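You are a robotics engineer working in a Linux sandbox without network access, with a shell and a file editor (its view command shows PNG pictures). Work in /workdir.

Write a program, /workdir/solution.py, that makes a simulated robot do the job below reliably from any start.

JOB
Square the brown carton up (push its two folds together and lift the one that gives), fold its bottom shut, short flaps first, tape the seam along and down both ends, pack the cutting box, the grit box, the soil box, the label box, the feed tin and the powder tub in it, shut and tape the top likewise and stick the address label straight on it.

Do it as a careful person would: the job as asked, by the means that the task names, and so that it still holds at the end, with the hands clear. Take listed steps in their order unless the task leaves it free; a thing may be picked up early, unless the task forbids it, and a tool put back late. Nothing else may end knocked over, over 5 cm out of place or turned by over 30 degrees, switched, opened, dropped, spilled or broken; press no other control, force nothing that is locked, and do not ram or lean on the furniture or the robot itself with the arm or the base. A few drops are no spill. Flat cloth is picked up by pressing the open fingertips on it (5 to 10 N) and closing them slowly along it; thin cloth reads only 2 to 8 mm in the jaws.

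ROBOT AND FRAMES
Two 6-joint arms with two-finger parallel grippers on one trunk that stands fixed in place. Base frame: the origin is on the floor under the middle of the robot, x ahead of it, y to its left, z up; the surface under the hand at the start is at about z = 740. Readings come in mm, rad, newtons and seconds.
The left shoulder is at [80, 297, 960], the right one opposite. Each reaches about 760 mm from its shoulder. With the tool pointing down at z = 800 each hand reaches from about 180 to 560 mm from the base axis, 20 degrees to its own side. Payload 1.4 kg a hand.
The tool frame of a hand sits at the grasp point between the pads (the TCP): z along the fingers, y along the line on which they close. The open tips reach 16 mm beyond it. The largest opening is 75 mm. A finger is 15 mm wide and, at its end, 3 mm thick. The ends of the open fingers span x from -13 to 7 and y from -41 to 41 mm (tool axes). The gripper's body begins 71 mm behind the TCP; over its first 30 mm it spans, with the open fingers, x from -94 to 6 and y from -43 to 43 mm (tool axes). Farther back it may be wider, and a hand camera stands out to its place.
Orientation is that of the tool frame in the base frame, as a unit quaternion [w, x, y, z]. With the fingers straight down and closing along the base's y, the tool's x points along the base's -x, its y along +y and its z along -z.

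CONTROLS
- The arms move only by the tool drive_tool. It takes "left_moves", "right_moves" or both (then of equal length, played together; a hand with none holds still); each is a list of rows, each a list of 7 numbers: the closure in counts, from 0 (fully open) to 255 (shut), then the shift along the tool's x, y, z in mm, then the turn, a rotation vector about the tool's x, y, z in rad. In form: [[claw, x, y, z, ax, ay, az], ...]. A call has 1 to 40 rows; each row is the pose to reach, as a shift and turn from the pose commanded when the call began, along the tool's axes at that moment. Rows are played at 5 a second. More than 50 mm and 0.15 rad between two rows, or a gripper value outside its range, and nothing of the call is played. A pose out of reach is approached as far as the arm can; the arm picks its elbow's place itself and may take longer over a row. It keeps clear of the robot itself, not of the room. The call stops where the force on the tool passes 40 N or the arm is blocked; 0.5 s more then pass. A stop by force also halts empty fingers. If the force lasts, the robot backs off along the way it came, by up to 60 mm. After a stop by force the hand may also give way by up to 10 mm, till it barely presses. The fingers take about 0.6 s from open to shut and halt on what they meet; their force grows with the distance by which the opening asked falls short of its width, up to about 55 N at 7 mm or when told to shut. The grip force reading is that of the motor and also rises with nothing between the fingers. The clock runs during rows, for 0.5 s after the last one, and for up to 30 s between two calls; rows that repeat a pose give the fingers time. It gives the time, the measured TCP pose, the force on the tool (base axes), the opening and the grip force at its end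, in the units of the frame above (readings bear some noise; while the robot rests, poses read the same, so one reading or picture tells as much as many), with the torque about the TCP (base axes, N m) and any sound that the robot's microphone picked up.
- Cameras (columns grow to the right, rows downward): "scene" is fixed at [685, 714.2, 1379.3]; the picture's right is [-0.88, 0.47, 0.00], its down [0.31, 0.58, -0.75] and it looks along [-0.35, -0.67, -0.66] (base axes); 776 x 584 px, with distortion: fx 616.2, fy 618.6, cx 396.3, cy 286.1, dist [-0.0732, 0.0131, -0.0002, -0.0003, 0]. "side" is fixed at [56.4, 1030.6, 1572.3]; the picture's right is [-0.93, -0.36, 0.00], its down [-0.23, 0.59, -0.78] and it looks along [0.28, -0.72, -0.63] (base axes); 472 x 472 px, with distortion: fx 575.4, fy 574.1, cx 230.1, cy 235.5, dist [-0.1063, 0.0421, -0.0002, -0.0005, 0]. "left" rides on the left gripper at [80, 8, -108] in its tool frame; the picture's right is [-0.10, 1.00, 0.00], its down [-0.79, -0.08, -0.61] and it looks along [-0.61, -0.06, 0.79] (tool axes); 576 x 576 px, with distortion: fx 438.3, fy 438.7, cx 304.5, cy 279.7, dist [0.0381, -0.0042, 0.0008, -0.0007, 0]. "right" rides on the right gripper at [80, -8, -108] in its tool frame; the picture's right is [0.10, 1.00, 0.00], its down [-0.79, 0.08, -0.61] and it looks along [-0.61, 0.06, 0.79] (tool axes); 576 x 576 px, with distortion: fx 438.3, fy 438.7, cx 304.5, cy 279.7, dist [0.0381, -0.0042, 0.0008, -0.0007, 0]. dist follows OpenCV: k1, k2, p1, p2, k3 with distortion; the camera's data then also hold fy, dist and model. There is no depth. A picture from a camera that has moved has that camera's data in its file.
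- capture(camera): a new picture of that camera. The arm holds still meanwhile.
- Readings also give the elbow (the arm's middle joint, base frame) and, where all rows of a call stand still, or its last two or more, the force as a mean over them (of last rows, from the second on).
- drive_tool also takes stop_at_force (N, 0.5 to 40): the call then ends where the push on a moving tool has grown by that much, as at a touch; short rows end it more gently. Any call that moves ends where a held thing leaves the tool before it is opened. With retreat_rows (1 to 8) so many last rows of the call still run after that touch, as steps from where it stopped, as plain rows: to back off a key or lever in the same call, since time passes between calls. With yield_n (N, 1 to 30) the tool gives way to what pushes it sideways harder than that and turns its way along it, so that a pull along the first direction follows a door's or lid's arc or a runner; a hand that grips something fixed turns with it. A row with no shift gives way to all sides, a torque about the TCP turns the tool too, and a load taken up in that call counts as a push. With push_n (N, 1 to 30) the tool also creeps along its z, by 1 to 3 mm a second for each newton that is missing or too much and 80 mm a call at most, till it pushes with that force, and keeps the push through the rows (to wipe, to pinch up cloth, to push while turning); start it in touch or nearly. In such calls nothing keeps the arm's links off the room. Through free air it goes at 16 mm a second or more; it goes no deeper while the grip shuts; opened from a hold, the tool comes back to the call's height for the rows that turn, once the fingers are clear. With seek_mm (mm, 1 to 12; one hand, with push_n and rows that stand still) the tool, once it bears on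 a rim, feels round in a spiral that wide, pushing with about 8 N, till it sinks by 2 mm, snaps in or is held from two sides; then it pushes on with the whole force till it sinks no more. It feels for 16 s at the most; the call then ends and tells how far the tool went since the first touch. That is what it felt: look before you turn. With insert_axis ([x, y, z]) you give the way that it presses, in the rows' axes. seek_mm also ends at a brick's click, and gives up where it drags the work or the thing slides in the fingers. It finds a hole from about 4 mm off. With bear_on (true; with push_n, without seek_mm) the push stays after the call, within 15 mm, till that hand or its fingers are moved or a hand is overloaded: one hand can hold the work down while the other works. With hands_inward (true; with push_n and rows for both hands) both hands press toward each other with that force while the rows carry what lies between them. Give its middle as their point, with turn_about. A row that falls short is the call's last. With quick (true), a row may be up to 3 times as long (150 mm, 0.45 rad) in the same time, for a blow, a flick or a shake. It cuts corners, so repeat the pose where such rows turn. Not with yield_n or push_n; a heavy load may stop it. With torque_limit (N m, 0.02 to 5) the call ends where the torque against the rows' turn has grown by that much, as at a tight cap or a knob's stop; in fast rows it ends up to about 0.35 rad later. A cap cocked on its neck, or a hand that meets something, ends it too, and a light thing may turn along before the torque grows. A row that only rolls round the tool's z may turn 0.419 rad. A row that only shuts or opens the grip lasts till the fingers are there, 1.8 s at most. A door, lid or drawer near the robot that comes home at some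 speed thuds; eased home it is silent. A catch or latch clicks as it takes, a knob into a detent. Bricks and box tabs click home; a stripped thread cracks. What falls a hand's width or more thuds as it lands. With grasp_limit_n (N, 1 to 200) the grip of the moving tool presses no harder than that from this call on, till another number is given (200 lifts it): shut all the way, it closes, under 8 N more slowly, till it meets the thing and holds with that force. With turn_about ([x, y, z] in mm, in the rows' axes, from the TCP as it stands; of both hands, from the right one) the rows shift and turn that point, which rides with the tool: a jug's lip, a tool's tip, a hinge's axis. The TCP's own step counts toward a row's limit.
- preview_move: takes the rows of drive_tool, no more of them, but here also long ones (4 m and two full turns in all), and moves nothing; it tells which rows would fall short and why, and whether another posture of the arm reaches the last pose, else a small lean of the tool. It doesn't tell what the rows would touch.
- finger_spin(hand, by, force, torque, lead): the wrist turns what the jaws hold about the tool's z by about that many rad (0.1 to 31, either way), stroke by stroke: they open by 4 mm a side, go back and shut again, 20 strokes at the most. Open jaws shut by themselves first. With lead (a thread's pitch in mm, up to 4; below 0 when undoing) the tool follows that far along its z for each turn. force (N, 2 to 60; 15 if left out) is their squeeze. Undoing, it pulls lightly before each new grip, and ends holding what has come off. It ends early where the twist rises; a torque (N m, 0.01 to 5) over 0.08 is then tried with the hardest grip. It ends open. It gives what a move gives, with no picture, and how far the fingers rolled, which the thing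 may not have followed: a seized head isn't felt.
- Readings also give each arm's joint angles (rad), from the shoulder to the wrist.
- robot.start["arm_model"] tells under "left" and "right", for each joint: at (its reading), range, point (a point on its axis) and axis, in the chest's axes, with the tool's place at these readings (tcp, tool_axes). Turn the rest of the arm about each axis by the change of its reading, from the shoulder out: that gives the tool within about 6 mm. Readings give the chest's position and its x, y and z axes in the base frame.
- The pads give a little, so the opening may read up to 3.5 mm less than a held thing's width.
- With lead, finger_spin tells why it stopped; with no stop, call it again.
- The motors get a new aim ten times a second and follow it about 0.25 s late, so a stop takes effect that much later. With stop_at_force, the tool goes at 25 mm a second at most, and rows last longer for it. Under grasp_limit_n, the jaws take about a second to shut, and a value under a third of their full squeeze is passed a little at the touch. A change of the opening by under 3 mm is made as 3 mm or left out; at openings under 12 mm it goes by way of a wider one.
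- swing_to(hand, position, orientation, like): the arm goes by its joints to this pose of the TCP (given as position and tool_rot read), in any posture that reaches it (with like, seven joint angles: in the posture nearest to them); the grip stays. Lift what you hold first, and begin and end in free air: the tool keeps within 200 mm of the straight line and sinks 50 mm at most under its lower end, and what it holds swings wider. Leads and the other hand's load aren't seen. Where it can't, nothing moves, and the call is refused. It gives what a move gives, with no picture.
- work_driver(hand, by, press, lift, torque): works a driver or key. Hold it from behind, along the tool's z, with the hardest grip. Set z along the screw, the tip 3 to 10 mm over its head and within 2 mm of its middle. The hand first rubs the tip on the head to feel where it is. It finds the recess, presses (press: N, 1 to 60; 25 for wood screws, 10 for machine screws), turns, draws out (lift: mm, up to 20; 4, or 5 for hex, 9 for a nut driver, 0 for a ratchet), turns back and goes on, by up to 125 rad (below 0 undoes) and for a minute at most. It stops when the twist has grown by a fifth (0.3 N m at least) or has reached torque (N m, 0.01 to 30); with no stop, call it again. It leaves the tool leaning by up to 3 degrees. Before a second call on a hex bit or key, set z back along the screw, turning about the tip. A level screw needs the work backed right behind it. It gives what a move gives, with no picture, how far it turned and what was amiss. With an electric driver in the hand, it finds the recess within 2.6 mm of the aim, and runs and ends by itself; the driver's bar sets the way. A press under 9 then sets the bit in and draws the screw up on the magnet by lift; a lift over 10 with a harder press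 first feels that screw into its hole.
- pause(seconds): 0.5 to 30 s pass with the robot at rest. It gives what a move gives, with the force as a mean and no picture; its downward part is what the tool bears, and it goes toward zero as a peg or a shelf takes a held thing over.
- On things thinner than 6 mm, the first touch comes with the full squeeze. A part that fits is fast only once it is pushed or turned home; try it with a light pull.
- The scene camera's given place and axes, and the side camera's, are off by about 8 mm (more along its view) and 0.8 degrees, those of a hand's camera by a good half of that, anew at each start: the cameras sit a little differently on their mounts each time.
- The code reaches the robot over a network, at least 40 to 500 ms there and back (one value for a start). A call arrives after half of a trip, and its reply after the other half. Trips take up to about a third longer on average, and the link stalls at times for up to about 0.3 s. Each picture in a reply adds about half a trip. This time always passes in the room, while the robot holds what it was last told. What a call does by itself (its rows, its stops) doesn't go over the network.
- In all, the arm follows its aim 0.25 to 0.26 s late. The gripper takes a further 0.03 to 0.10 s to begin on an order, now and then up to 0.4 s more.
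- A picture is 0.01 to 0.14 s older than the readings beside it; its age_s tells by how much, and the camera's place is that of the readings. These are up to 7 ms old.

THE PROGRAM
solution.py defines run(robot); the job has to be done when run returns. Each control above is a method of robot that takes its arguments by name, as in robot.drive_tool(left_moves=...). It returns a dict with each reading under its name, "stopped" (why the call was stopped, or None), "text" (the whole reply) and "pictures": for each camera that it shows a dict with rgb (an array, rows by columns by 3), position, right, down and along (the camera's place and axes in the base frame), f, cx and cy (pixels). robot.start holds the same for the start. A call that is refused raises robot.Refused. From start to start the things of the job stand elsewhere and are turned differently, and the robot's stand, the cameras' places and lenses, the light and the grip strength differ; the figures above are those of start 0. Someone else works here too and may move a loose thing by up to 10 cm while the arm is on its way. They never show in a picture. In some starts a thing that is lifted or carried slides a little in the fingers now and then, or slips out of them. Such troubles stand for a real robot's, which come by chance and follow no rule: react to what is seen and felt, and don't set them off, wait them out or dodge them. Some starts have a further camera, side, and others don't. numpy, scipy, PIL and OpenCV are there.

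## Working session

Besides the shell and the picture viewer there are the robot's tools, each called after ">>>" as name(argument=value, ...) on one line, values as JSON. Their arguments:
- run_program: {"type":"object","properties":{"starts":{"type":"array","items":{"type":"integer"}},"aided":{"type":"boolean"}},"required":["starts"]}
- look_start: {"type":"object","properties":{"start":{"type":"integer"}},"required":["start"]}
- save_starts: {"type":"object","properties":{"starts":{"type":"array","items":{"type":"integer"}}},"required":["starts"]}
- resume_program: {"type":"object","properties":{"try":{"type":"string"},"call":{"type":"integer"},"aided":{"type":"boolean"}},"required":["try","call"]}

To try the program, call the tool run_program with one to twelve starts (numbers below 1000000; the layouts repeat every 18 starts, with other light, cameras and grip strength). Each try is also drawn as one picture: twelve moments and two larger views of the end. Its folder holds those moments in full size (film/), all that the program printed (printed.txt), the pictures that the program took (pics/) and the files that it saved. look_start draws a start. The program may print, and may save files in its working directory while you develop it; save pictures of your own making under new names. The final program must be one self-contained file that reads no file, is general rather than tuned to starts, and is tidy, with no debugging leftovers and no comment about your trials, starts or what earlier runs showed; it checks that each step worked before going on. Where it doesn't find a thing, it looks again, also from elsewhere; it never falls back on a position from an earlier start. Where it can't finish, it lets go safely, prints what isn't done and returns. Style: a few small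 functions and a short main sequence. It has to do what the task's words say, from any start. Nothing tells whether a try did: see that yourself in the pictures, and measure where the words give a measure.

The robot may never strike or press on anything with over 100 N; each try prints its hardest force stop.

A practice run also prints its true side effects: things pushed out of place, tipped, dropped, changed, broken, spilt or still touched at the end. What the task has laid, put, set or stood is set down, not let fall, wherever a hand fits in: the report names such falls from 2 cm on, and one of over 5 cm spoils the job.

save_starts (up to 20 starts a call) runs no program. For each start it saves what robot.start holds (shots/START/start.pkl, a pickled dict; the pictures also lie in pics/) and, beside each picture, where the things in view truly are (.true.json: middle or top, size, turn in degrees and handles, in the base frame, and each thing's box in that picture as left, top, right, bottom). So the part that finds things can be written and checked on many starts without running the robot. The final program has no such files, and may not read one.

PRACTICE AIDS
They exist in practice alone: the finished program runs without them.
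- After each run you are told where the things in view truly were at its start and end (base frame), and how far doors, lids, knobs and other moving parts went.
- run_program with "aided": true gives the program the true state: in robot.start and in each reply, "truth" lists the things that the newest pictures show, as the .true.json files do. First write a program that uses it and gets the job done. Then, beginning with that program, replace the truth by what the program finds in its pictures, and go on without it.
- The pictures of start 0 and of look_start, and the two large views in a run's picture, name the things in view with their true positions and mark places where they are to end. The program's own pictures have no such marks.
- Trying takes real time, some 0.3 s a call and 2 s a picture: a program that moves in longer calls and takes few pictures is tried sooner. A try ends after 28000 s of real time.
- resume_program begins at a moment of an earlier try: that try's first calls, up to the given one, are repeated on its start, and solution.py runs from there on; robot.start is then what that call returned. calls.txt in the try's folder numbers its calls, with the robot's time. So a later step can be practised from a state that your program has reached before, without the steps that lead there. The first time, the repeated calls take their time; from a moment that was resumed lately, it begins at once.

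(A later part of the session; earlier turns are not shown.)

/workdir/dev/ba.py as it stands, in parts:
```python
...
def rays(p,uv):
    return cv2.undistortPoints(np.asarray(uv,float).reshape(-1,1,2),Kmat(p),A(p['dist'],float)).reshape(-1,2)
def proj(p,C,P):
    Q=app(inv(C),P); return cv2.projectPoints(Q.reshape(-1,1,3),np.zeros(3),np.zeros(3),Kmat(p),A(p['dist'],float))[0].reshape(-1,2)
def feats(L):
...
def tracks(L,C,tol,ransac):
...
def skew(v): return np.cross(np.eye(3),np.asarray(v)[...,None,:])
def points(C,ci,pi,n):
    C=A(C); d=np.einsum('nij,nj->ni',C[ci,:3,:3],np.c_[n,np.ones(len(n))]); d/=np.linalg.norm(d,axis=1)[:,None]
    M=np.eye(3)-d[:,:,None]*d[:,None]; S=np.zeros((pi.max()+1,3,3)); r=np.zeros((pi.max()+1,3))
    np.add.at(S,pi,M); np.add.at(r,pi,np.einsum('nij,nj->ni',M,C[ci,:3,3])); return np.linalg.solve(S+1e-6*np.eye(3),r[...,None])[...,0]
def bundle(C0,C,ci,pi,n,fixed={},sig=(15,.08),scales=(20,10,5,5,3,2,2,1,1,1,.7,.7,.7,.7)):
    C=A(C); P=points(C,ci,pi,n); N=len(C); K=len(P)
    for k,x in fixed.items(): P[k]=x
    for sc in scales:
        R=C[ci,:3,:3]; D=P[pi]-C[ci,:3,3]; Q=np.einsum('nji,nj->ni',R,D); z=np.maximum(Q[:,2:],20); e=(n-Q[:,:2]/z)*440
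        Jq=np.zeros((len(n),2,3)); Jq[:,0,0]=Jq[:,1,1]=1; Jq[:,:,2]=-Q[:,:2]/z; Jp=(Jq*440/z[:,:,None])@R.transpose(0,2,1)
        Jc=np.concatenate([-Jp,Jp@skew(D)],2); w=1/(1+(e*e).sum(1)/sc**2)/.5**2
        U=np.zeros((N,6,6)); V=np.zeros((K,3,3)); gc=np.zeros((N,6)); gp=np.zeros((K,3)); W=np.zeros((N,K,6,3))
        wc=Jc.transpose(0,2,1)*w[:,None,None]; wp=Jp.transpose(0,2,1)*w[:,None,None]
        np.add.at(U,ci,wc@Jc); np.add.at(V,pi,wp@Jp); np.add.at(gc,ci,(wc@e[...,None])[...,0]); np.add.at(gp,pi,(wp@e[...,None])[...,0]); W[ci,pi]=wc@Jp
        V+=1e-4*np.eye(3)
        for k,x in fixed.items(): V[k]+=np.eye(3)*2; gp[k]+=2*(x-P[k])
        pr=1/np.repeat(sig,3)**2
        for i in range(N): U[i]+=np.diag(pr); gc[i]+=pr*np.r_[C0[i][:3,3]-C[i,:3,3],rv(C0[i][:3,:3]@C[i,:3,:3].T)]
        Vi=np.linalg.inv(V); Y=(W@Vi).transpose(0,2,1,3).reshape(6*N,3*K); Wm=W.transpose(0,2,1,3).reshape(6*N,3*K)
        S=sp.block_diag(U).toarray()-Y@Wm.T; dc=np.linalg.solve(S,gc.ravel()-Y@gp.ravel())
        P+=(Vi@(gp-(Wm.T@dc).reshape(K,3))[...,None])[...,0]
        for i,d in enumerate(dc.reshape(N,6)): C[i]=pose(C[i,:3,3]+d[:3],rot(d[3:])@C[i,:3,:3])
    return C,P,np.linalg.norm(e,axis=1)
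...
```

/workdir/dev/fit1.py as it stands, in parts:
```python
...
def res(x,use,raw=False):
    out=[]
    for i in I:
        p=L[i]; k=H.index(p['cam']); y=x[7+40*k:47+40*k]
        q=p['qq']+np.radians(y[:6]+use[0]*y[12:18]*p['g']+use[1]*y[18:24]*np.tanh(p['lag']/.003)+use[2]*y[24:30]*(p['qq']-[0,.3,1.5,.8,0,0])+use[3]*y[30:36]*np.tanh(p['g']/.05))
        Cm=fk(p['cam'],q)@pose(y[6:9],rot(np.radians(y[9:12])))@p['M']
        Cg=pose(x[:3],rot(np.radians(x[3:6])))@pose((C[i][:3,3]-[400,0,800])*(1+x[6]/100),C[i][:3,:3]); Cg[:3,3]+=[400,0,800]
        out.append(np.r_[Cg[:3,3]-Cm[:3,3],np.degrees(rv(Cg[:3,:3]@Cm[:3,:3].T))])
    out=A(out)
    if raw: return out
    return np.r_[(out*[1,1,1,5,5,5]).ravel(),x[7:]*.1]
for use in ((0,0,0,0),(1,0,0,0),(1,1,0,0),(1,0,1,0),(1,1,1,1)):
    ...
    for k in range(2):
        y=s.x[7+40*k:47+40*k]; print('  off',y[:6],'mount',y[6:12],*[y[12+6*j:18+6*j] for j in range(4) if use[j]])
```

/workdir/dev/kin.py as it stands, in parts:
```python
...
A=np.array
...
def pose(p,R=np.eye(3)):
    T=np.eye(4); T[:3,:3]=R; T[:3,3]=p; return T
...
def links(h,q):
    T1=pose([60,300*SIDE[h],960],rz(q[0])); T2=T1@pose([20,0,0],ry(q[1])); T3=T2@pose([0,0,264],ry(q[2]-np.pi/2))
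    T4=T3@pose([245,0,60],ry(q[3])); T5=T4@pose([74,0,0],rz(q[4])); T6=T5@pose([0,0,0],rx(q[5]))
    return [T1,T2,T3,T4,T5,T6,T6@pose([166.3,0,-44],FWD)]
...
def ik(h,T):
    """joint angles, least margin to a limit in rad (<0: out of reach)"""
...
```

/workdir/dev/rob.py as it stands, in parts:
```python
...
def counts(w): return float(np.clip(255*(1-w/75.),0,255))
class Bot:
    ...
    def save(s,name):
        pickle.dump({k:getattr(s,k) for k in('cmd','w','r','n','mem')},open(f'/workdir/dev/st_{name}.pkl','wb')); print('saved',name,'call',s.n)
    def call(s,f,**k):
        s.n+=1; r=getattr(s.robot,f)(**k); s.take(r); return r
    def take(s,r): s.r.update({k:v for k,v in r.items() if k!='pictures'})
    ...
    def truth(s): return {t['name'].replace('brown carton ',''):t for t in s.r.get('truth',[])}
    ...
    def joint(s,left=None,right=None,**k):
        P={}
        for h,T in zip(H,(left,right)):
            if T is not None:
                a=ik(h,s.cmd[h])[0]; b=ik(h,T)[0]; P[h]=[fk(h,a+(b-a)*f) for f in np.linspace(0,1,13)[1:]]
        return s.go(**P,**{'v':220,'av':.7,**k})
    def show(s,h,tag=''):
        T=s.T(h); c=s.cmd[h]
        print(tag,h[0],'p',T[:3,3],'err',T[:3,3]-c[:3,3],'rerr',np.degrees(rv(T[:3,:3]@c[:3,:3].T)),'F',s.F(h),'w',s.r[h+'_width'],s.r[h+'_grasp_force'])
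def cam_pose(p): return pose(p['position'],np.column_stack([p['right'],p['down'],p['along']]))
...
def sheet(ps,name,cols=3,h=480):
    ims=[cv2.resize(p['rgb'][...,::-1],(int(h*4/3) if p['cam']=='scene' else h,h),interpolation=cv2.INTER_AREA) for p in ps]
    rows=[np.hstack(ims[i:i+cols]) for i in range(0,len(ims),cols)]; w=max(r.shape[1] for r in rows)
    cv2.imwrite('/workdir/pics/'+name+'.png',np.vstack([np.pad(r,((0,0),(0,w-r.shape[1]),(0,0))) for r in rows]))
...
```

View /workdir/pics/a.png

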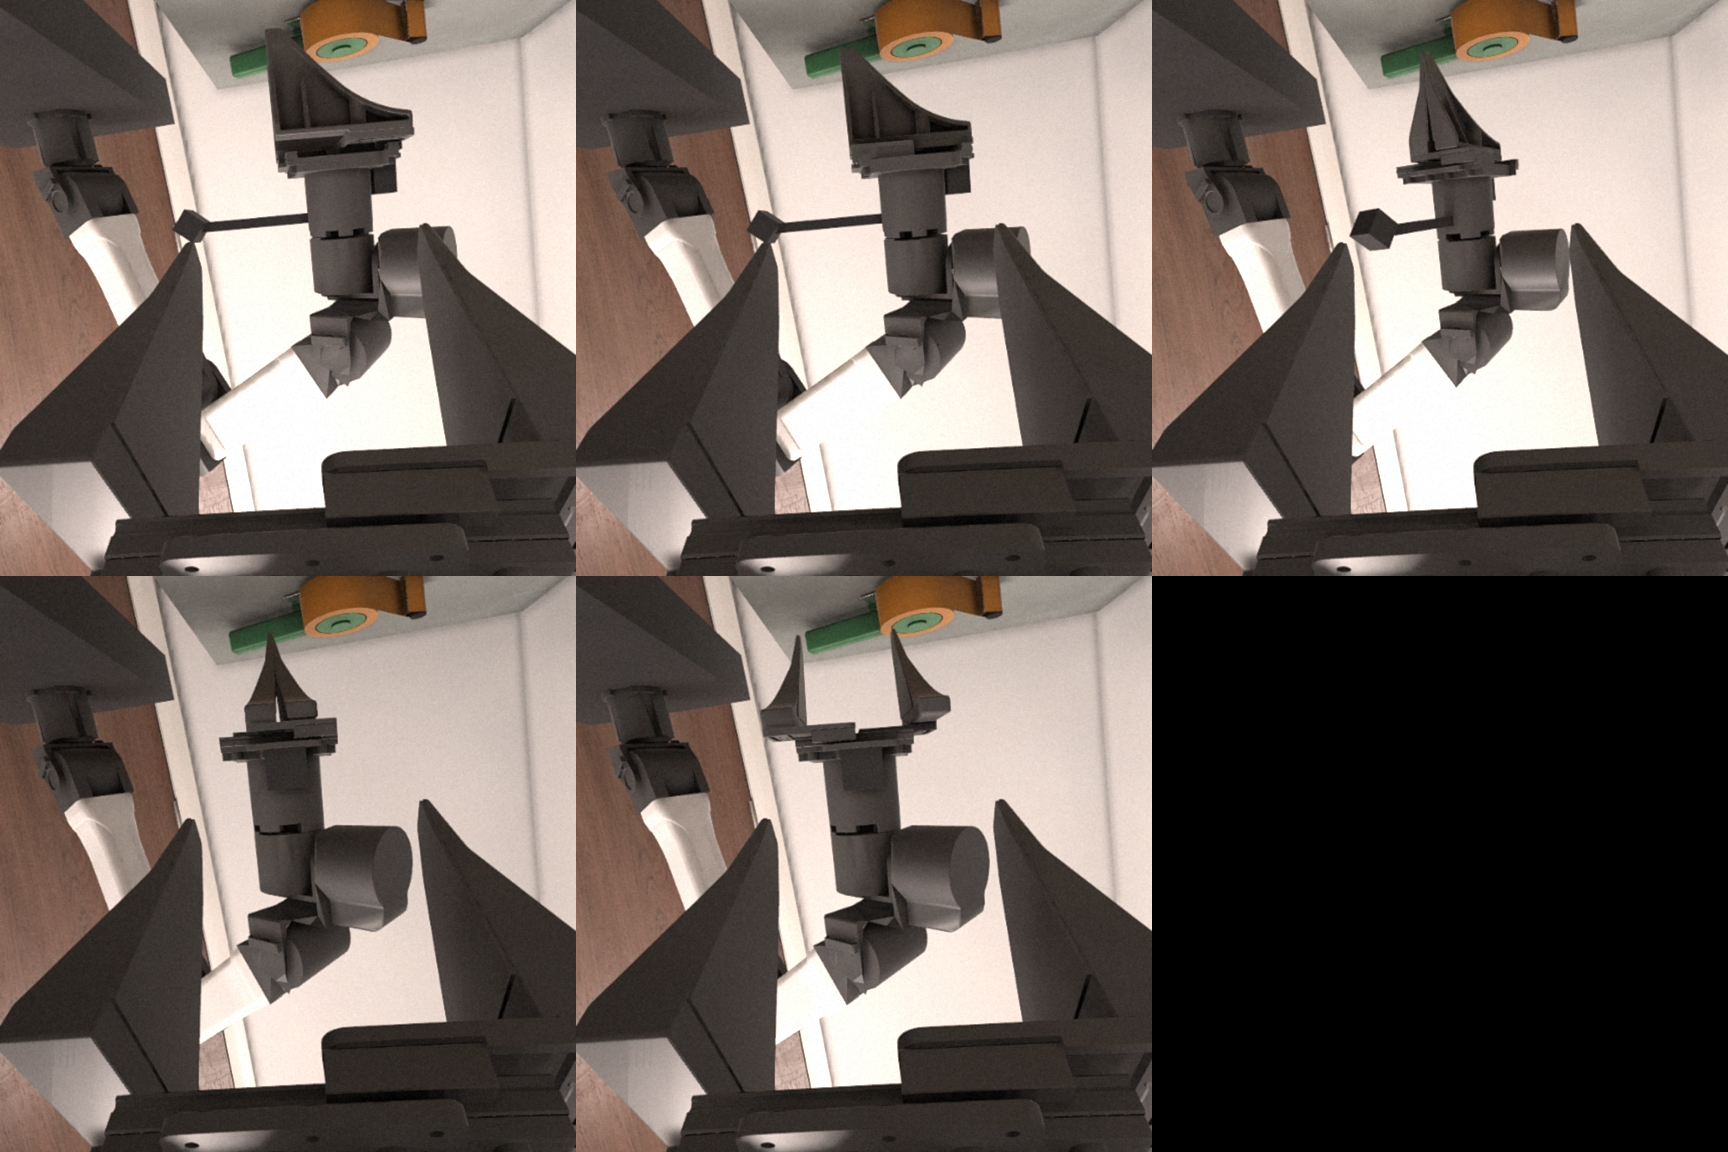

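View /workdir/pics/b.png

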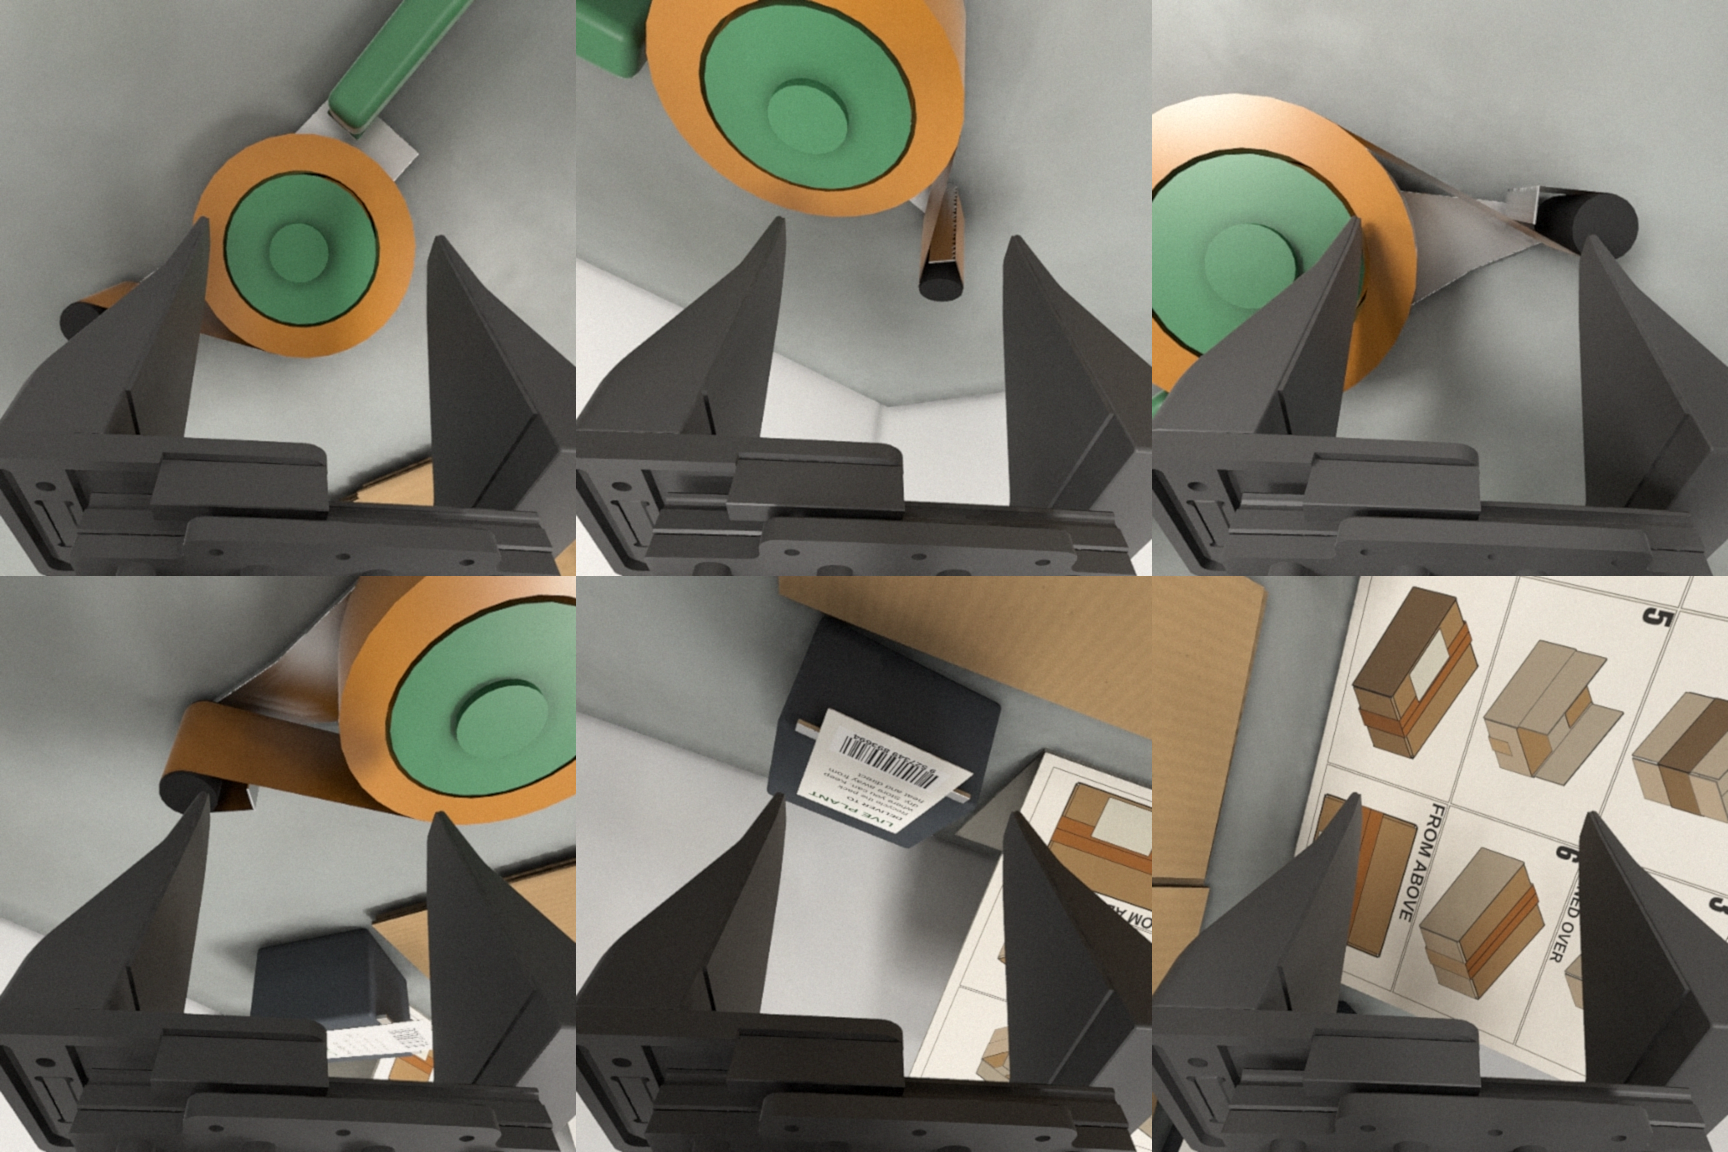

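```bash
cd /workdir/dev; cat > gauge.py <<'E'
from ba import *
from scipy.optimize import least_squares
np.set_printoptions(precision=2)
def gauge(L,T,C,P,ci,pi,e):
    cnt=np.bincount(ci[e<1],minlength=len(L)); obs=[]
    for name,dz,test in (('powder tub',14,lambda h,s,v:((h>160)|(h<2))&(s>70)&(v>70)),('feed tin',13,lambda h,s,v:(h>17)&(h<32)&(s>150)&(v>70))):
        X=A(T[name]['centre'])+[0,0,dz]; o=[]
        for i,p in enumerate(L):
            if cnt[i]<50: continue
            u=proj(p,C[i],X[None])[0]; z=app(inv(C[i]),X)[2]
            if z<0: continue
            m=test(*cv2.split(cv2.cvtColor(p['rgb'],cv2.COLOR_RGB2HSV))).astype(np.uint8); k,lab,st,cen=cv2.connectedComponentsWithStats(m)
            for j in range(1,k):
                r=T[name]['size'][0]/2*p['f']/z
                if np.linalg.norm(cen[j]-u)<r and 1.5*r*r<st[j,4]<4.5*r*r: o.append((i,rays(p,cen[j])[0]))
        c=A([a for a,_ in o]); n=A([b for _,b in o])
        for _ in range(4):
            Y=points(C,c,0*c,n)[0]; r=A([np.linalg.norm((lambda Q:Q[:2]/Q[2])(app(inv(C[a]),Y))-b) for a,b in zip(c,n)]); k=r<=np.percentile(r,80); c,n=c[k],n[k]
        print(name,len(c),Y-X); obs.append((Y,X))
    good=np.bincount(pi[e<1],minlength=len(P))>=4; tops=[]
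    for name,t in T.items():
        if name.endswith(' box') or name=='address label':
            top=A(t['centre'])+[0,0,t['size'][2]/2]; D=(P-top)@Rz(t['yaw']); k=good&(np.abs(D)<[t['size'][0]/2-6,t['size'][1]/2-6,12]).all(1)
            if k.sum()>5: print(name,k.sum(),np.median(D[k,2])); tops.append((np.median(P[k],0),top[2]))
    return obs,tops
if __name__=='__main__':
    L,T=pickle.load(open('cal0.pkl','rb')); C,P,ci,pi,n,e=pickle.load(open('cal0.pkl.ba','rb')); gauge(L,T,C,P,ci,pi,e)
E
python3 gauge.py
sed -e 's/Cm=fk(p\[.cam.\],q)@/Cm=pose(y[36:39])@fk(p["cam"],q)@/' -e 's/for use in .*/for use in ((0,0,0,0),(1,1,0,0)):/' -e "s/'mount',y\[6:12\]/'base',y[36:39],'mount',y[6:12]/" -e 's/x\[7:\]\*.1\]/x[7:]*.05,x[:3]*.5]/' fit1.py > fit2.py; python3 fit2.py cal0.pkl
```

```text
powder tub 18 [ 0.19 -1.77 -3.51]
feed tin 6 [-3.31 -3.31 -5.3 ]
grit box 17 -1.2442701217837566
soil box 11 -3.6536586470343764
label box 76 -2.3802535334782533
address label 44 -1.095192346821932
mount sd [array([0.3 , 0.41, 0.25]), array([0.31, 0.23, 0.17])]
(0, 0, 0, 0) rms [0.73 0.89 0.72 0.21 0.13 0.14] gauge [ 0.01  0.16 -0.12  0.81  0.25 -0.75  0.73]
  off [ 0.71  1.16 -0.12  0.75 -0.87  0.32] base [ 7.07 -7.27  7.23] mount [ 2.97 -0.2  -2.22 -0.47 -0.24  0.48]
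  off [ 0.71  1.08 -0.31 -3.95 -0.68  0.44] base [ -8.54 -10.02   5.06] mount [-0.25 -3.54 -3.14 -0.06 -0.02  3.16]
(1, 1, 0, 0) rms [0.64 0.63 0.5  0.1  0.08 0.11] gauge [-0.02  0.14 -0.15  0.78  0.6  -0.92  0.61]
  off [ 0.5   0.84 -0.66  0.63 -0.96  0.24] base [ 9.89 -6.02  9.07] mount [ 2.89 -0.24 -1.04 -0.43 -0.28  0.44] [-0.    0.05  0.11  0.52  2.01 -0.  ] [-0.15 -0.01 -0.   -0.   -0.07 -0.03]
  off [ 0.61  0.64  0.14 -4.06 -0.59  0.53] base [-6.72 -8.6   6.73] mount [-0.33 -3.52 -3.13 -0.07 -0.01  3.23] [ 0.    0.05 -0.02  0.18  1.05 -0.  ] [-0.12 -0.03 -0.04 -0.07 -0.04 -0.06]
```

```bash
cd /workdir/dev; python3 - <<'E'
from rob import *
np.set_printoptions(precision=2)
L,T=pickle.load(open('cal0.pkl','rb'))
for h in H:
    V=[p for p in L if p['cam']==h]; Q=A([ik(h,p['T'])[0] for p in V]); Cq=A([ik(h,p['cmd'])[0] for p in V])
    lag=np.degrees(Cq-Q)[1:]; d=np.degrees(np.diff(Cq,axis=0))
    for j in range(6):
        pos=d[:,j]>3; neg=d[:,j]<-3
        print(h,j,'pos',lag[pos,j].mean().round(2),lag[pos,j].std().round(2),'neg',lag[neg,j].mean().round(2),lag[neg,j].std().round(2))
E
```

```text
left 0 pos 0.29 0.28 neg -0.25 0.24
left 1 pos 0.68 0.37 neg -0.68 0.41
left 2 pos 0.62 0.37 neg -0.81 0.3
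left 3 pos 0.59 0.2 neg -0.55 0.29
left 4 pos 0.59 0.24 neg -0.6 0.2
left 5 pos 0.43 0.26 neg -0.46 0.21
right 0 pos 0.26 0.21 neg -0.29 0.28
right 1 pos 0.87 0.25 neg -0.58 0.25
right 2 pos 0.54 0.57 neg -0.95 0.46
right 3 pos 0.5 0.31 neg -0.48 0.42
right 4 pos 0.38 0.21 neg -0.61 0.22
right 5 pos 0.37 0.25 neg -0.32 0.16
```

```bash
cd /workdir/dev; cat > calib.py <<'E'
from ba import *
SAG=np.radians([0,.05,.03,.35,1.4,0])
def weight_torque(h,q):
    Ls=links(h,q); ms=[(1,[0,0,132],1.4),(2,[122,0,55],1.0),(3,[40,0,20],.45),(4,[0,0,0],.4),(5,[70,0,0],.7)]
    ax=[Ls[0][:3,2],Ls[1][:3,1],Ls[2][:3,1],Ls[3][:3,1],Ls[4][:3,2],Ls[5][:3,0]]
    out=np.zeros(6)
    for j in range(1,5):
        m=sum((app(Ls[k],c)-Ls[j][:3,3])*w for k,c,w in ms if k>=j); out[j]=9.81e-3*(ax[j][1]*m[0]-ax[j][0]*m[1])
    return out
def nudge(x): return pose(x[:3],rot(x[3:6]))
def true_pose(h,q,y): return pose(y[6:9])@fk(h,q+y[:6]+SAG*weight_torque(h,q))
SL={'left':slice(0,15),'right':slice(15,30),'scene':slice(30,36),'side':slice(36,42)}
PRI=np.r_[np.tile(np.r_[np.radians([1.5,1.5,1.5,3,3,3]),[7]*3,[3.5]*3,[.007]*3],2),np.tile(np.r_[[10]*3,[.014]*3],2)]
def place(p,th):
    y=th[SL[p['cam']]]
    if p['cam'] not in H: return cam_pose(p)@nudge(y)
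    if 'qq' not in p: p['qq']=ik(p['cam'],p['T'])[0]; p['qs']=p['qq']+SAG*weight_torque(p['cam'],p['qq'])
    return pose(y[6:9])@fk(p['cam'],p['qs']+y[:6])@nudge(y[9:])@inv(p['T'])@cam_pose(p)
def diff(a,b): return np.r_[a[:3,3]-b[:3,3],rv(a[:3,:3]@b[:3,:3].T)]
def kbundle(L,th,ci,pi,n,scales):
    th=th.copy(); C=A([place(p,th) for p in L]); P=points(C,ci,pi,n); N=len(C); K=len(P)
    Wv=np.diag(np.concatenate([1/np.repeat([.8,.002] if p['cam'] in H else [.05,1e-4],3)**2 for p in L]))
    for sc in scales:
        R=C[ci,:3,:3]; D=P[pi]-C[ci,:3,3]; Q=np.einsum('nji,nj->ni',R,D); z=np.maximum(Q[:,2:],20); e=(n-Q[:,:2]/z)*440
        Jq=np.zeros((len(n),2,3)); Jq[:,0,0]=Jq[:,1,1]=1; Jq[:,:,2]=-Q[:,:2]/z; Jp=(Jq*440/z[:,:,None])@R.transpose(0,2,1)
        Jc=np.concatenate([-Jp,Jp@skew(D)],2); w=1/(1+(e*e).sum(1)/sc**2)/max(.7,sc/3)**2
        U=np.zeros((N,6,6)); V=np.zeros((K,3,3)); gc=np.zeros((N,6)); gp=np.zeros((K,3)); W=np.zeros((N,K,6,3))
        wc=Jc.transpose(0,2,1)*w[:,None,None]; wp=Jp.transpose(0,2,1)*w[:,None,None]
        np.add.at(U,ci,wc@Jc); np.add.at(V,pi,wp@Jp); np.add.at(gc,ci,(wc@e[...,None])[...,0]); np.add.at(gp,pi,(wp@e[...,None])[...,0]); W[ci,pi]=wc@Jp
        Vi=np.linalg.inv(V+1e-4*np.eye(3)); Y=(W@Vi).transpose(0,2,1,3).reshape(6*N,3*K); Wm=W.transpose(0,2,1,3).reshape(6*N,3*K)
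        S=sp.block_diag(U).toarray()-Y@Wm.T; g=gc.ravel()-Y@gp.ravel()
        M=[place(p,th) for p in L]; r=np.concatenate([diff(m,c) for m,c in zip(M,C)]); Jm=np.zeros((6*N,42))
        for i,p in enumerate(L):
            for k in range(42)[SL[p['cam']]]: Jm[6*i:6*i+6,k]=diff(place(p,th+1e-4*np.eye(42)[k]),M[i])/1e-4
        Hs=np.block([[S+Wv,-Wv@Jm],[-Jm.T@Wv,Jm.T@Wv@Jm+np.diag(PRI**-2)]]); d=np.linalg.solve(Hs,np.r_[g+Wv@r,-Jm.T@Wv@r-th/PRI**2])
        dc=d[:6*N]; th+=d[6*N:]; P+=(Vi@(gp-(Wm.T@dc).reshape(K,3))[...,None])[...,0]
        for i,x in enumerate(dc.reshape(N,6)): C[i]=pose(C[i,:3,3]+x[:3],rot(x[3:])@C[i,:3,:3])
    return th,C,P,np.linalg.norm(e,axis=1)
def calibrate(L):
    feats(L); th=np.zeros(42)
    ci,pi,n=tracks(L,[place(p,th) for p in L],.12,True); th,C,P,e=kbundle(L,th,ci,pi,n,(30,15,8,4,2,1,1))
    ci,pi,n=tracks(L,C,.005,False); th,C,P,e=kbundle(L,th,ci,pi,n,(4,2,1,.7,.7))
    return th,C,P,ci,pi,e
if __name__=='__main__':
    from gauge import gauge
    L,T=pickle.load(open('cal0.pkl','rb')); th,C,P,ci,pi,e=calibrate(L); print(np.median(e))
    for h in SL: y=th[SL[h]]; print(h,np.degrees(y[:6]) if h in H else '',y[-9:-6] if h in H else '',y[-6:-3],np.degrees(y[-3:]))
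    gauge(L,T,C,P,ci,pi,e); np.save('th0.npy',th)
E
python3 calib.py 2>&1 | grep -v -i warn
```

```text
  return (P+Q)/2,np.where((s>60)&(u>60),np.linalg.norm(P-Q,axis=1)/np.sqrt(s*s+u*u),9)
0.37606707017126106
left [ 0.76  0.55  0.11  0.48 -0.95  0.6 ] [ 2.71 -2.74 -0.54] [ 2.52 -0.6  -1.56] [-0.46 -0.2   0.02]
right [ 0.85  0.64 -0.11 -4.27 -0.64  3.52] [-12.05  -5.59   0.42] [-0.45 -5.73 -1.41] [-0.06 -0.02  0.12]
scene   [ -3.18  17.87 -12.56] [ 0.79  0.9  -1.04]
side   [-0.05 -8.2  -0.87] [-0.53  0.41 -1.02]
powder tub 18 [ -2.58   2.98 -11.29]
feed tin 6 [ -4.56   3.   -10.57]
grit box 19 -6.452270574788031
soil box 13 -8.14814506776463
label box 69 -8.781839620188862
```

```bash
cd /workdir/dev; cat > bot2.py <<'E'
from calib import *
DB=np.radians([.28,.7,.72,.53,.55,.4])
def tip(p,R): return pose(A(p,float)-16*R[:,2],R)
def shift(T,*d): return pose(T[:3,3]+A(d,float),T[:3,:3])
class Bot2(Bot):
    def __init__(s,robot,state=None,th=None):
        Bot.__init__(s,robot); np.set_printoptions(precision=1)
        if state: s.__dict__.update(pickle.load(open(f'/workdir/dev/st_{state}.pkl','rb'))); s.take(robot.start); return
        if th is None:
            th=np.load('/workdir/dev/th0.npy'); th[6:9]+=[3,-3,8.5]; th[21:24]+=[3,-3,8.5]
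        s.th=th; s.raw=dict(s.cmd); s.cmd={h:s.T(h) for h in H}; s.sg={h:np.zeros(6) for h in H}; s.fix={h:np.zeros(6) for h in H}
    def save(s,name):
        pickle.dump({k:getattr(s,k) for k in('cmd','raw','sg','fix','th','w','r','n','mem')},open(f'/workdir/dev/st_{name}.pkl','wb')); print('saved',name,'call',s.n)
    def read(s,h): return Bot.T(s,h)
    def T(s,h):
        if not hasattr(s,'th'): return s.read(h)
        return true_pose(h,ik(h,s.read(h))[0],s.th[SL[h]])
    def snap(s,c,name=None):
        p=Bot.snap(s,c,name)
        if c in H: p['Tt']=p['T']; p['T']=s.read(c)
        p['C']=place(p,s.th)
        if c not in H: p['C'][:3,3]+=[3,-3,8.5]
        return p
    def toq(s,h,T):
        y=s.th[SL[h]]; q=ik(h,pose(-y[6:9])@T)[0]; return q-y[:6]-SAG*weight_torque(h,q)
    def play(s,rows,**k):
        n=max(map(len,rows.values())); rows={h:[v[min(j,len(v)-1)] for j in range(n)] for h,v in rows.items()}
        for i in range(0,n,40):
            mv={}; end={}
            for h,v in rows.items():
                I=inv(s.raw[h]); q0=s.toq(h,s.cmd[h]); out=[]
                for T,w in v[i:i+40]:
                    q=s.toq(h,T); s.sg[h]=np.clip(s.sg[h]+(q-q0)/.008,-1,1); q0=q
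                    raw=fk(h,q+DB*s.sg[h]+s.fix[h]); D=I@raw; out.append([counts(w),*map(float,D[:3,3]),*map(float,rv(D[:3,:3]))])
                mv[h+'_moves']=out; end[h]=(raw,T,w)
            r=s.call('drive_tool',**mv,**k)
            for h,e in end.items(): s.raw[h],s.cmd[h],s.w[h]=e
            extra=[l for l in r['text'].split('\n') if not l.startswith(('left_','right_','chest','clock','left joints','right joints'))]
            if extra: print('  >',extra)
            if r['stopped']:
                for h in rows: s.raw[h]=s.read(h); s.cmd[h]=s.T(h); s.sg[h]*=0
                return r['stopped']
    def go(s,*a,**k): k['av']=min(k.get('av',.5),.55); k['v']=min(k.get('v',150),190); return Bot.go(s,*a,**k)
    def lag(s,h):
        """joint torque from the force reading, and command minus reading"""
        q=ik(h,s.read(h))[0]; Ls=links(h,q); ax=[Ls[0][:3,2],Ls[1][:3,1],Ls[2][:3,1],Ls[3][:3,1],Ls[4][:3,2],Ls[5][:3,0]]
        F=s.F(h); M=A(s.r[h+'_ft_torque']); tau=A([a@(M+np.cross(Ls[6][:3,3]-L[:3,3],F)/1000) for a,L in zip(ax,Ls)])
        return tau,ik(h,s.raw[h])[0]-q
    def state(s,tag='',cams=('scene',)):
        t={}
        for c in cams: s.snap(c); t.update(s.truth())
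        s.mem.setdefault('truth',{}).update(t); c=t.get('brown carton',{})
        print(tag,'t',s.r['clock'],c.get('centre'),c.get('yaw'),c.get('tilt'),' '.join(f"{''.join(w[0] if w!='back' else 'k' for w in k.split())}={v['now']:.0f}" for k,v in sorted(t.items()) if 'now' in v)); return t
E
cat > exp.py <<'E'
from bot2 import *
def run(robot):
    b=Bot2(robot)
    RL=Rx(-30)@DOWN; RR=Rx(40)@DOWN
    b.joint(left=tip([429,158,830],RL),right=tip([428,-290,830],RR)); 
    b.go(left=tip([429,152,744],RL),right=tip([428,-284,744],RR),v=80); [b.show(h) for h in H]; b.state('down')
    for d in (8,14,20,26):
        b.go(left=tip([429,152-d*.6,744],RL),right=tip([428,-284+d,744],RR),v=30); [b.show(h) for h in H]; b.state(f'push {d}')
        for h in H: t,l=b.lag(h); print(t,np.degrees(l))
    for a in (15,30,45,60,75,90):
        r=152; c,s=np.cos(np.radians(a)),np.sin(np.radians(a))
        b.go(right=tip([428,-99-r*c-4*s,743+r*s-4*c],RR),v=60); [b.show(h) for h in H]; b.state(f'arc {a}')
    b.save('a')
    sheet([b.log[i] for i in (0,2,4,5,7,10)],'a',3,420)
E
```

```text
(no output)
```

>>> run_program(starts=[0], aided=true)

```text
start 0: the program ran to its end; ended at 18 s after 23 calls; force stops 0; side effects: pk labels is still touched; picture: runs/005_start0/film.png
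truly, at the start (base frame, mm): brown carton middle [429.0, 21.0, 742.0], turned -90.0 degrees; cutting box middle [272.0, 385.0, 760.0], turned 95.0 degrees; brown carton inside top [384.0, 21.0, 828.0], turned -90.0 degrees; grit box middle [316.0, 240.0, 759.0], turned 174.0 degrees; soil box middle [412.0, 363.0, 760.0], turned -18.0 degrees; label box middle [443.0, 209.0, 752.0], turned 26.0 degrees; feed tin middle [526.0, 367.0, 759.0], turned 14.0 degrees; powder tub middle [561.0, 184.0, 760.0], turned 93.0 degrees; address label middle [611.0, -191.0, 815.0], turned -98.0 degrees; brown carton front bottom flap middle [335.0, 22.0, 742.0], turned to 0.0 degrees (shut 90.0, open 0.0); brown carton left bottom flap middle [339.0, 57.0, 749.0], turned to 0.0 degrees (shut 90.0, open 0.0); brown carton back bottom flap middle [334.0, -148.0, 752.0], turned to 0.0 degrees (shut 90.0, open 0.0); brown carton left wall middle [429.0, 56.0, 749.0], turned to 2.0 degrees (shut 90.0, open 0.0); brown carton back wall middle [428.0, -149.0, 752.0], turned to 178.0 degrees (shut 90.0, open 0.0); brown carton left top flap middle [519.0, 56.0, 749.0], turned to 0.0 degrees (shut 90.0, open 0.0); brown carton front top flap middle [523.0, 21.0, 742.0], turned to 0.0 degrees (shut 90.0, open 0.0)
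truly, at the end (base frame, mm): brown carton middle [429.0, 21.0, 742.0], turned -90.0 degrees; cutting box middle [272.0, 385.0, 760.0], turned 95.0 degrees; brown carton inside top [384.0, 21.0, 828.0], turned -90.0 degrees; grit box middle [316.0, 240.0, 759.0], turned 174.0 degrees; soil box middle [412.0, 363.0, 760.0], turned -18.0 degrees; label box middle [447.0, 192.0, 752.0], turned 27.0 degrees; feed tin middle [526.0, 367.0, 759.0], turned 14.0 degrees; powder tub middle [561.0, 184.0, 760.0], turned 93.0 degrees; address label middle [611.0, -191.0, 815.0], turned -98.0 degrees; brown carton left wall middle [429.0, 56.0, 749.0], turned to 2.0 degrees (shut 90.0, open 0.0); brown carton left top flap middle [519.0, 56.0, 749.0], turned to 0.0 degrees (shut 90.0, open 0.0); brown carton left bottom flap middle [339.0, 57.0, 749.0], turned to 0.0 degrees (shut 90.0, open 0.0); brown carton back wall middle [428.0, -149.0, 752.0], turned to 178.0 degrees (shut 90.0, open 0.0); brown carton front top flap middle [523.0, 21.0, 742.0], turned to 0.0 degrees (shut 90.0, open 0.0); brown carton front bottom flap middle [335.0, 22.0, 742.0], turned to 0.0 degrees (shut 90.0, open 0.0); brown carton back bottom flap middle [334.0, -148.0, 752.0], turned to 0.0 degrees (shut 90.0, open 0.0)
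truly, parts that move: brown carton front bottom flap turns from 90 (shut) to 0 (open) degrees: 0 at the start, 0 to 0 on the way, 0 at the end; brown carton left bottom flap turns from 90 (shut) to 0 (open) degrees: 0 at the start, 0 to 0 on the way, 0 at the end; brown carton back bottom flap turns from 90 (shut) to 0 (open) degrees: 0 at the start, 0 to 0 on the way, 0 at the end; brown carton left wall turns from 90 (shut) to 0 (open) degrees: 2 at the start, 2 to 2 on the way, 2 at the end; brown carton back wall turns from 90 (shut) to 0 (open) degrees: 178 at the start, 178 to 178 on the way, 178 at the end; brown carton left top flap turns from 90 (shut) to 0 (open) degrees: 0 at the start, 0 to 0 on the way, 0 at the end; brown carton front top flap turns from 90 (shut) to 0 (open) degrees: 0 at the start, 0 to 0 on the way, 0 at the end; brown carton back top flap turns from 90 (shut) to 0 (open) degrees: 0 at the start, 0 to 0 on the way, 0 at the end
```

```bash
cd /workdir/dev; cat log.txt; rm log.txt
```

```text
 l p [429.9 163.6 796.1] err [ 0.9  3.6 38.2] rerr [-1.7  1.1  1.8] F [-4.4  6.6 20.4] w 74.5 0.1
 r p [ 427.3 -291.6  789.4] err [-0.7  2.7 33.1] rerr [ 1.2  1.8 -1.9] F [-2.8 -1.  15.1] w 74.2 0.1
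down t 4.6 [429.0, 21.0, 742.0] -90.0 0 kbf=0 ktf=0 kw=178 lbf=0 ltf=0 lw=2
 l p [430.6 161.7 796.1] err [ 1.6  6.5 38.2] rerr [-1.8  1.5  2.8] F [-4.3  7.1 19.8] w 74.5 0.1
 r p [ 428.1 -281.4  783.4] err [ 0.1  4.9 27.2] rerr [ 1.3  1.6 -1.6] F [-1.4  1.8  5.6] w 74.5 0.1
push 8 t 5.8 [429.0, 21.0, 742.0] -90.0 0 kbf=0 ktf=0 kw=178 lbf=0 ltf=0 lw=2
[ 2.1 -6.2 -1.7  1.7 -0.3 -0.2] [-2.1  5.4  1.5 -6.7  1.5  0.8]
[ 0.7 -1.8 -0.3  0.6  0.3  0.2] [ 0.2  2.9  1.  -4.4 -0.7 -1.7]
 l p [430.7 160.3 796.3] err [ 1.7  8.7 38.5] rerr [-1.6  1.6  2.9] F [-3.4  7.1 20. ] w 74.5 0.0
 r p [ 429.  -275.5  776.8] err [ 1.   4.8 20.6] rerr [ 1.8  0.7 -1.2] F [ 0.3 -3.1  6.7] w 74.7 0.0
push 14 t 6.7 [429.0, 21.0, 742.0] -90.0 0 kbf=0 ktf=0 kw=178 lbf=0 ltf=0 lw=2
[ 2.2 -6.4 -2.   1.5 -0.2 -0.2] [-2.3  5.4  1.5 -7.   1.3  0.8]
[-1.1 -2.5 -1.2  0.3  0.1  0.1] [ 0.3  1.6  0.8 -3.1 -1.3 -0.8]
 l p [432.6 154.3 796.1] err [ 3.6  6.3 38.3] rerr [-1.6  1.6  2.7] F [-1.1  6.5 17.9] w 74.5 0.0
 r p [ 429.1 -275.1  776.9] err [ 1.1 -0.8 20.6] rerr [ 1.5  0.8 -1.5] F [ 2.2 -3.8  7.1] w 74.7 0.1
push 20 t 7.7 [429.0, 21.0, 742.0] -90.0 0 kbf=0 ktf=0 kw=178 lbf=0 ltf=0 lw=2
[ 2.2 -6.  -2.4  1.  -0.1 -0.2] [-2.1  5.   2.1 -7.2  1.5  0.9]
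[-1.4 -2.9 -1.9  0.   0.1  0.1] [ 1.   1.3  1.3 -3.7 -0.9 -0.3]
 l p [432.9 152.9 796.2] err [ 3.9  8.5 38.4] rerr [-1.5  1.7  2.8] F [-3.5  7.5 20.4] w 74.5 0.0
 r p [ 429.4 -274.2  776.8] err [ 1.4 -5.9 20.6] rerr [ 1.4  0.8 -2. ] F [ 1.1 -6.2  8.1] w 74.9 0.0
push 26 t 8.7 [429.0, 21.0, 742.0] -90.0 0 kbf=0 ktf=0 kw=178 lbf=0 ltf=0 lw=2
[ 2.3 -6.6 -2.   1.6 -0.3 -0.2] [-2.3  4.9  2.2 -7.5  1.4  0.6]
[-2.3 -3.1 -1.8  0.2 -0.2  0.1] [ 1.7  1.3  1.4 -3.9 -0.7 -0.2]
 l p [433.1 151.8 796.2] err [ 4.1  7.4 38.3] rerr [-1.7  1.7  2.9] F [-3.   7.4 20.1] w 74.5 0.1
 r p [ 422.2 -255.9  787.2] err [-5.8  1.2 -3.6] rerr [0.  1.  0.2] F [ 2.6 -1.3 -1.4] w 75.1 0.0
arc 15 t 10.2 [429.0, 21.0, 742.0] -90.0 0 kbf=0 ktf=0 kw=178 ftf=0 lbf=0 ltf=0 lw=2
 l p [433.4 150.7 796.4] err [ 4.4  6.3 38.5] rerr [-1.8  1.6  2.8] F [-2.5  5.7 19.6] w 74.5 0.0
 r p [ 420.  -242.5  823.6] err [-8.   0.4 -4.2] rerr [0.1 1.7 0.1] F [ 1.7 -1.9 -1.6] w 75.1 0.0
arc 30 t 11.9 [429.0, 21.0, 742.0] -90.0 0 kbf=0 ktf=0 kw=178 ftf=0 lbf=0 ltf=0 lw=2
 l p [433.4 149.8 796.3] err [ 4.4  5.4 38.4] rerr [-1.8  1.4  2.8] F [-1.7  5.  19.3] w 74.5 0.0
 r p [ 422.9 -219.2  857.6] err [-5.1  0.4 -2.3] rerr [0.1 0.5 0.1] F [ 0.9 -0.7 -1.9] w 75.1 0.2
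arc 45 t 13.4 [429.0, 21.0, 742.0] -90.0 0 kbf=0 ktf=0 kw=178 ftf=0 lbf=0 ltf=0 lw=2
 l p [433.7 149.  796.3] err [ 4.7  4.6 38.5] rerr [-2.   1.4  2.8] F [-2.2  5.7 17.8] w 74.5 0.1
 r p [ 426.6 -188.5  883.9] err [-1.4  0.2 -1. ] rerr [0.1 0.2 0. ] F [ 1.8  0.  -1.9] w 75.1 0.1
arc 60 t 14.9 [429.0, 21.0, 742.0] -90.0 0 kbf=0 ktf=0 kw=178 ftf=0 lbf=0 ltf=0 lw=2
 l p [433.7 148.1 796.2] err [ 4.7  3.7 38.4] rerr [-2.2  1.3  2.6] F [-2.6  4.8 18.7] w 74.5 0.1
 r p [ 428.6 -151.6  899.7] err [ 0.6  0.9 -1.3] rerr [0.5 0.3 0. ] F [ 2.7 -0.2 -1.3] w 75.1 0.0
arc 75 t 16.5 [429.0, 21.0, 742.0] -90.0 0 kbf=0 kw=178 fbf=0 ftf=0 lbf=0 ltf=0 lw=2
 l p [434.  147.5 796.4] err [ 5.   3.1 38.6] rerr [-2.3  1.3  2.6] F [-2.3  5.7 18.8] w 74.5 0.0
 r p [ 431.  -114.3  908.2] err [ 3.  -1.   0.9] rerr [ 0.1 -0.3  0.2] F [ 1.9  1.1 -1.2] w 75.1 0.0
arc 90 t 18.1 [429.0, 21.0, 742.0] -90.0 0 kbf=0 kw=178 fbf=0 ftf=0 lbf=0 ltf=0 lw=2
saved a call 23
```

View /workdir/pics/a.png

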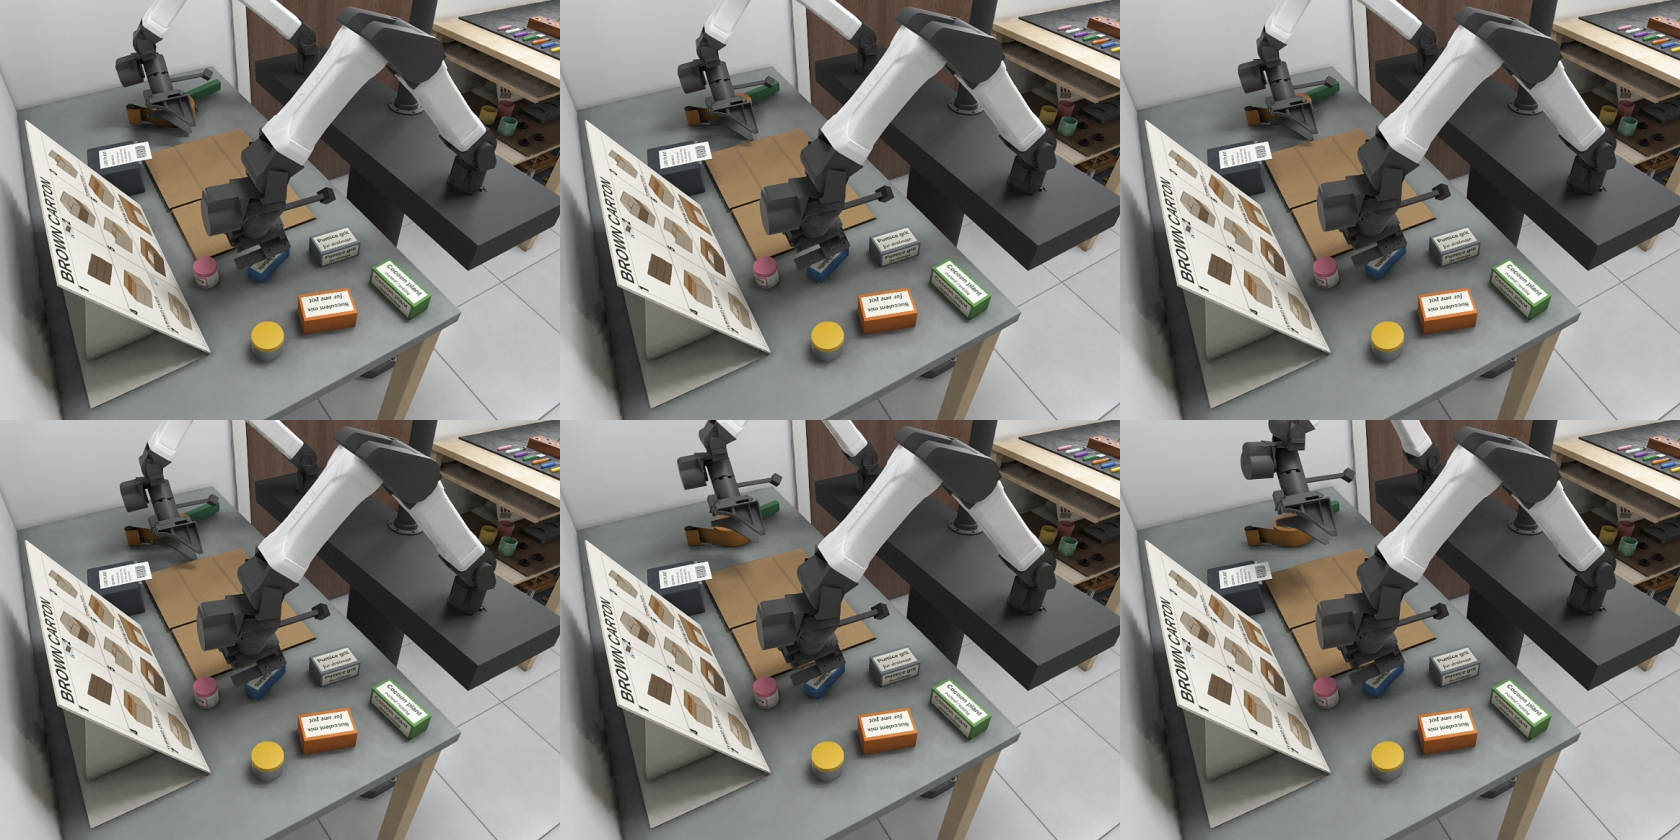

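```bash
cd /workdir/dev; cat >> bot2.py <<'E'
    def brief(s,*hs): print('   ',' | '.join(f"{h[0]} tip{app(s.T(h),[0,0,16]).round()} e{(s.T(h)[:3,3]-s.cmd[h][:3,3]).round()} F{s.F(h).round()} w{s.r[h+'_width']:.0f}" for h in hs or H))
E
cat > exp.py <<'E'
from bot2 import *
def run(robot):
    b=Bot2(robot)
    RL=Rx(-25)@DOWN; RR=Rx(40)@DOWN
    b.joint(left=tip([429,158,830],RL),right=tip([428,-290,830],RR),wl=0,wr=0); 
    b.go(left=tip([429,152,743],RL),right=tip([428,-284,743],RR),v=80); b.brief(); b.state('down')
    for d in (15,25,35,50):
        b.go(left=tip([429,152-d*.8,743],RL),right=tip([428,-284+d,743],RR),v=30); b.state(f'push {d}'); b.brief()
    for a in (15,30,45,60,75,90):
        r=145; c,s=np.cos(np.radians(a)),np.sin(np.radians(a))
        b.go(right=tip([428,-99-r*c-4*s+8,743+r*s-4*c],RR),v=60); b.state(f'arc {a}'); b.brief()
    b.save('a')
    sheet([b.log[i] for i in (0,2,4,5,7,10)],'a',3,420)
E
```

```text
(no output)
```

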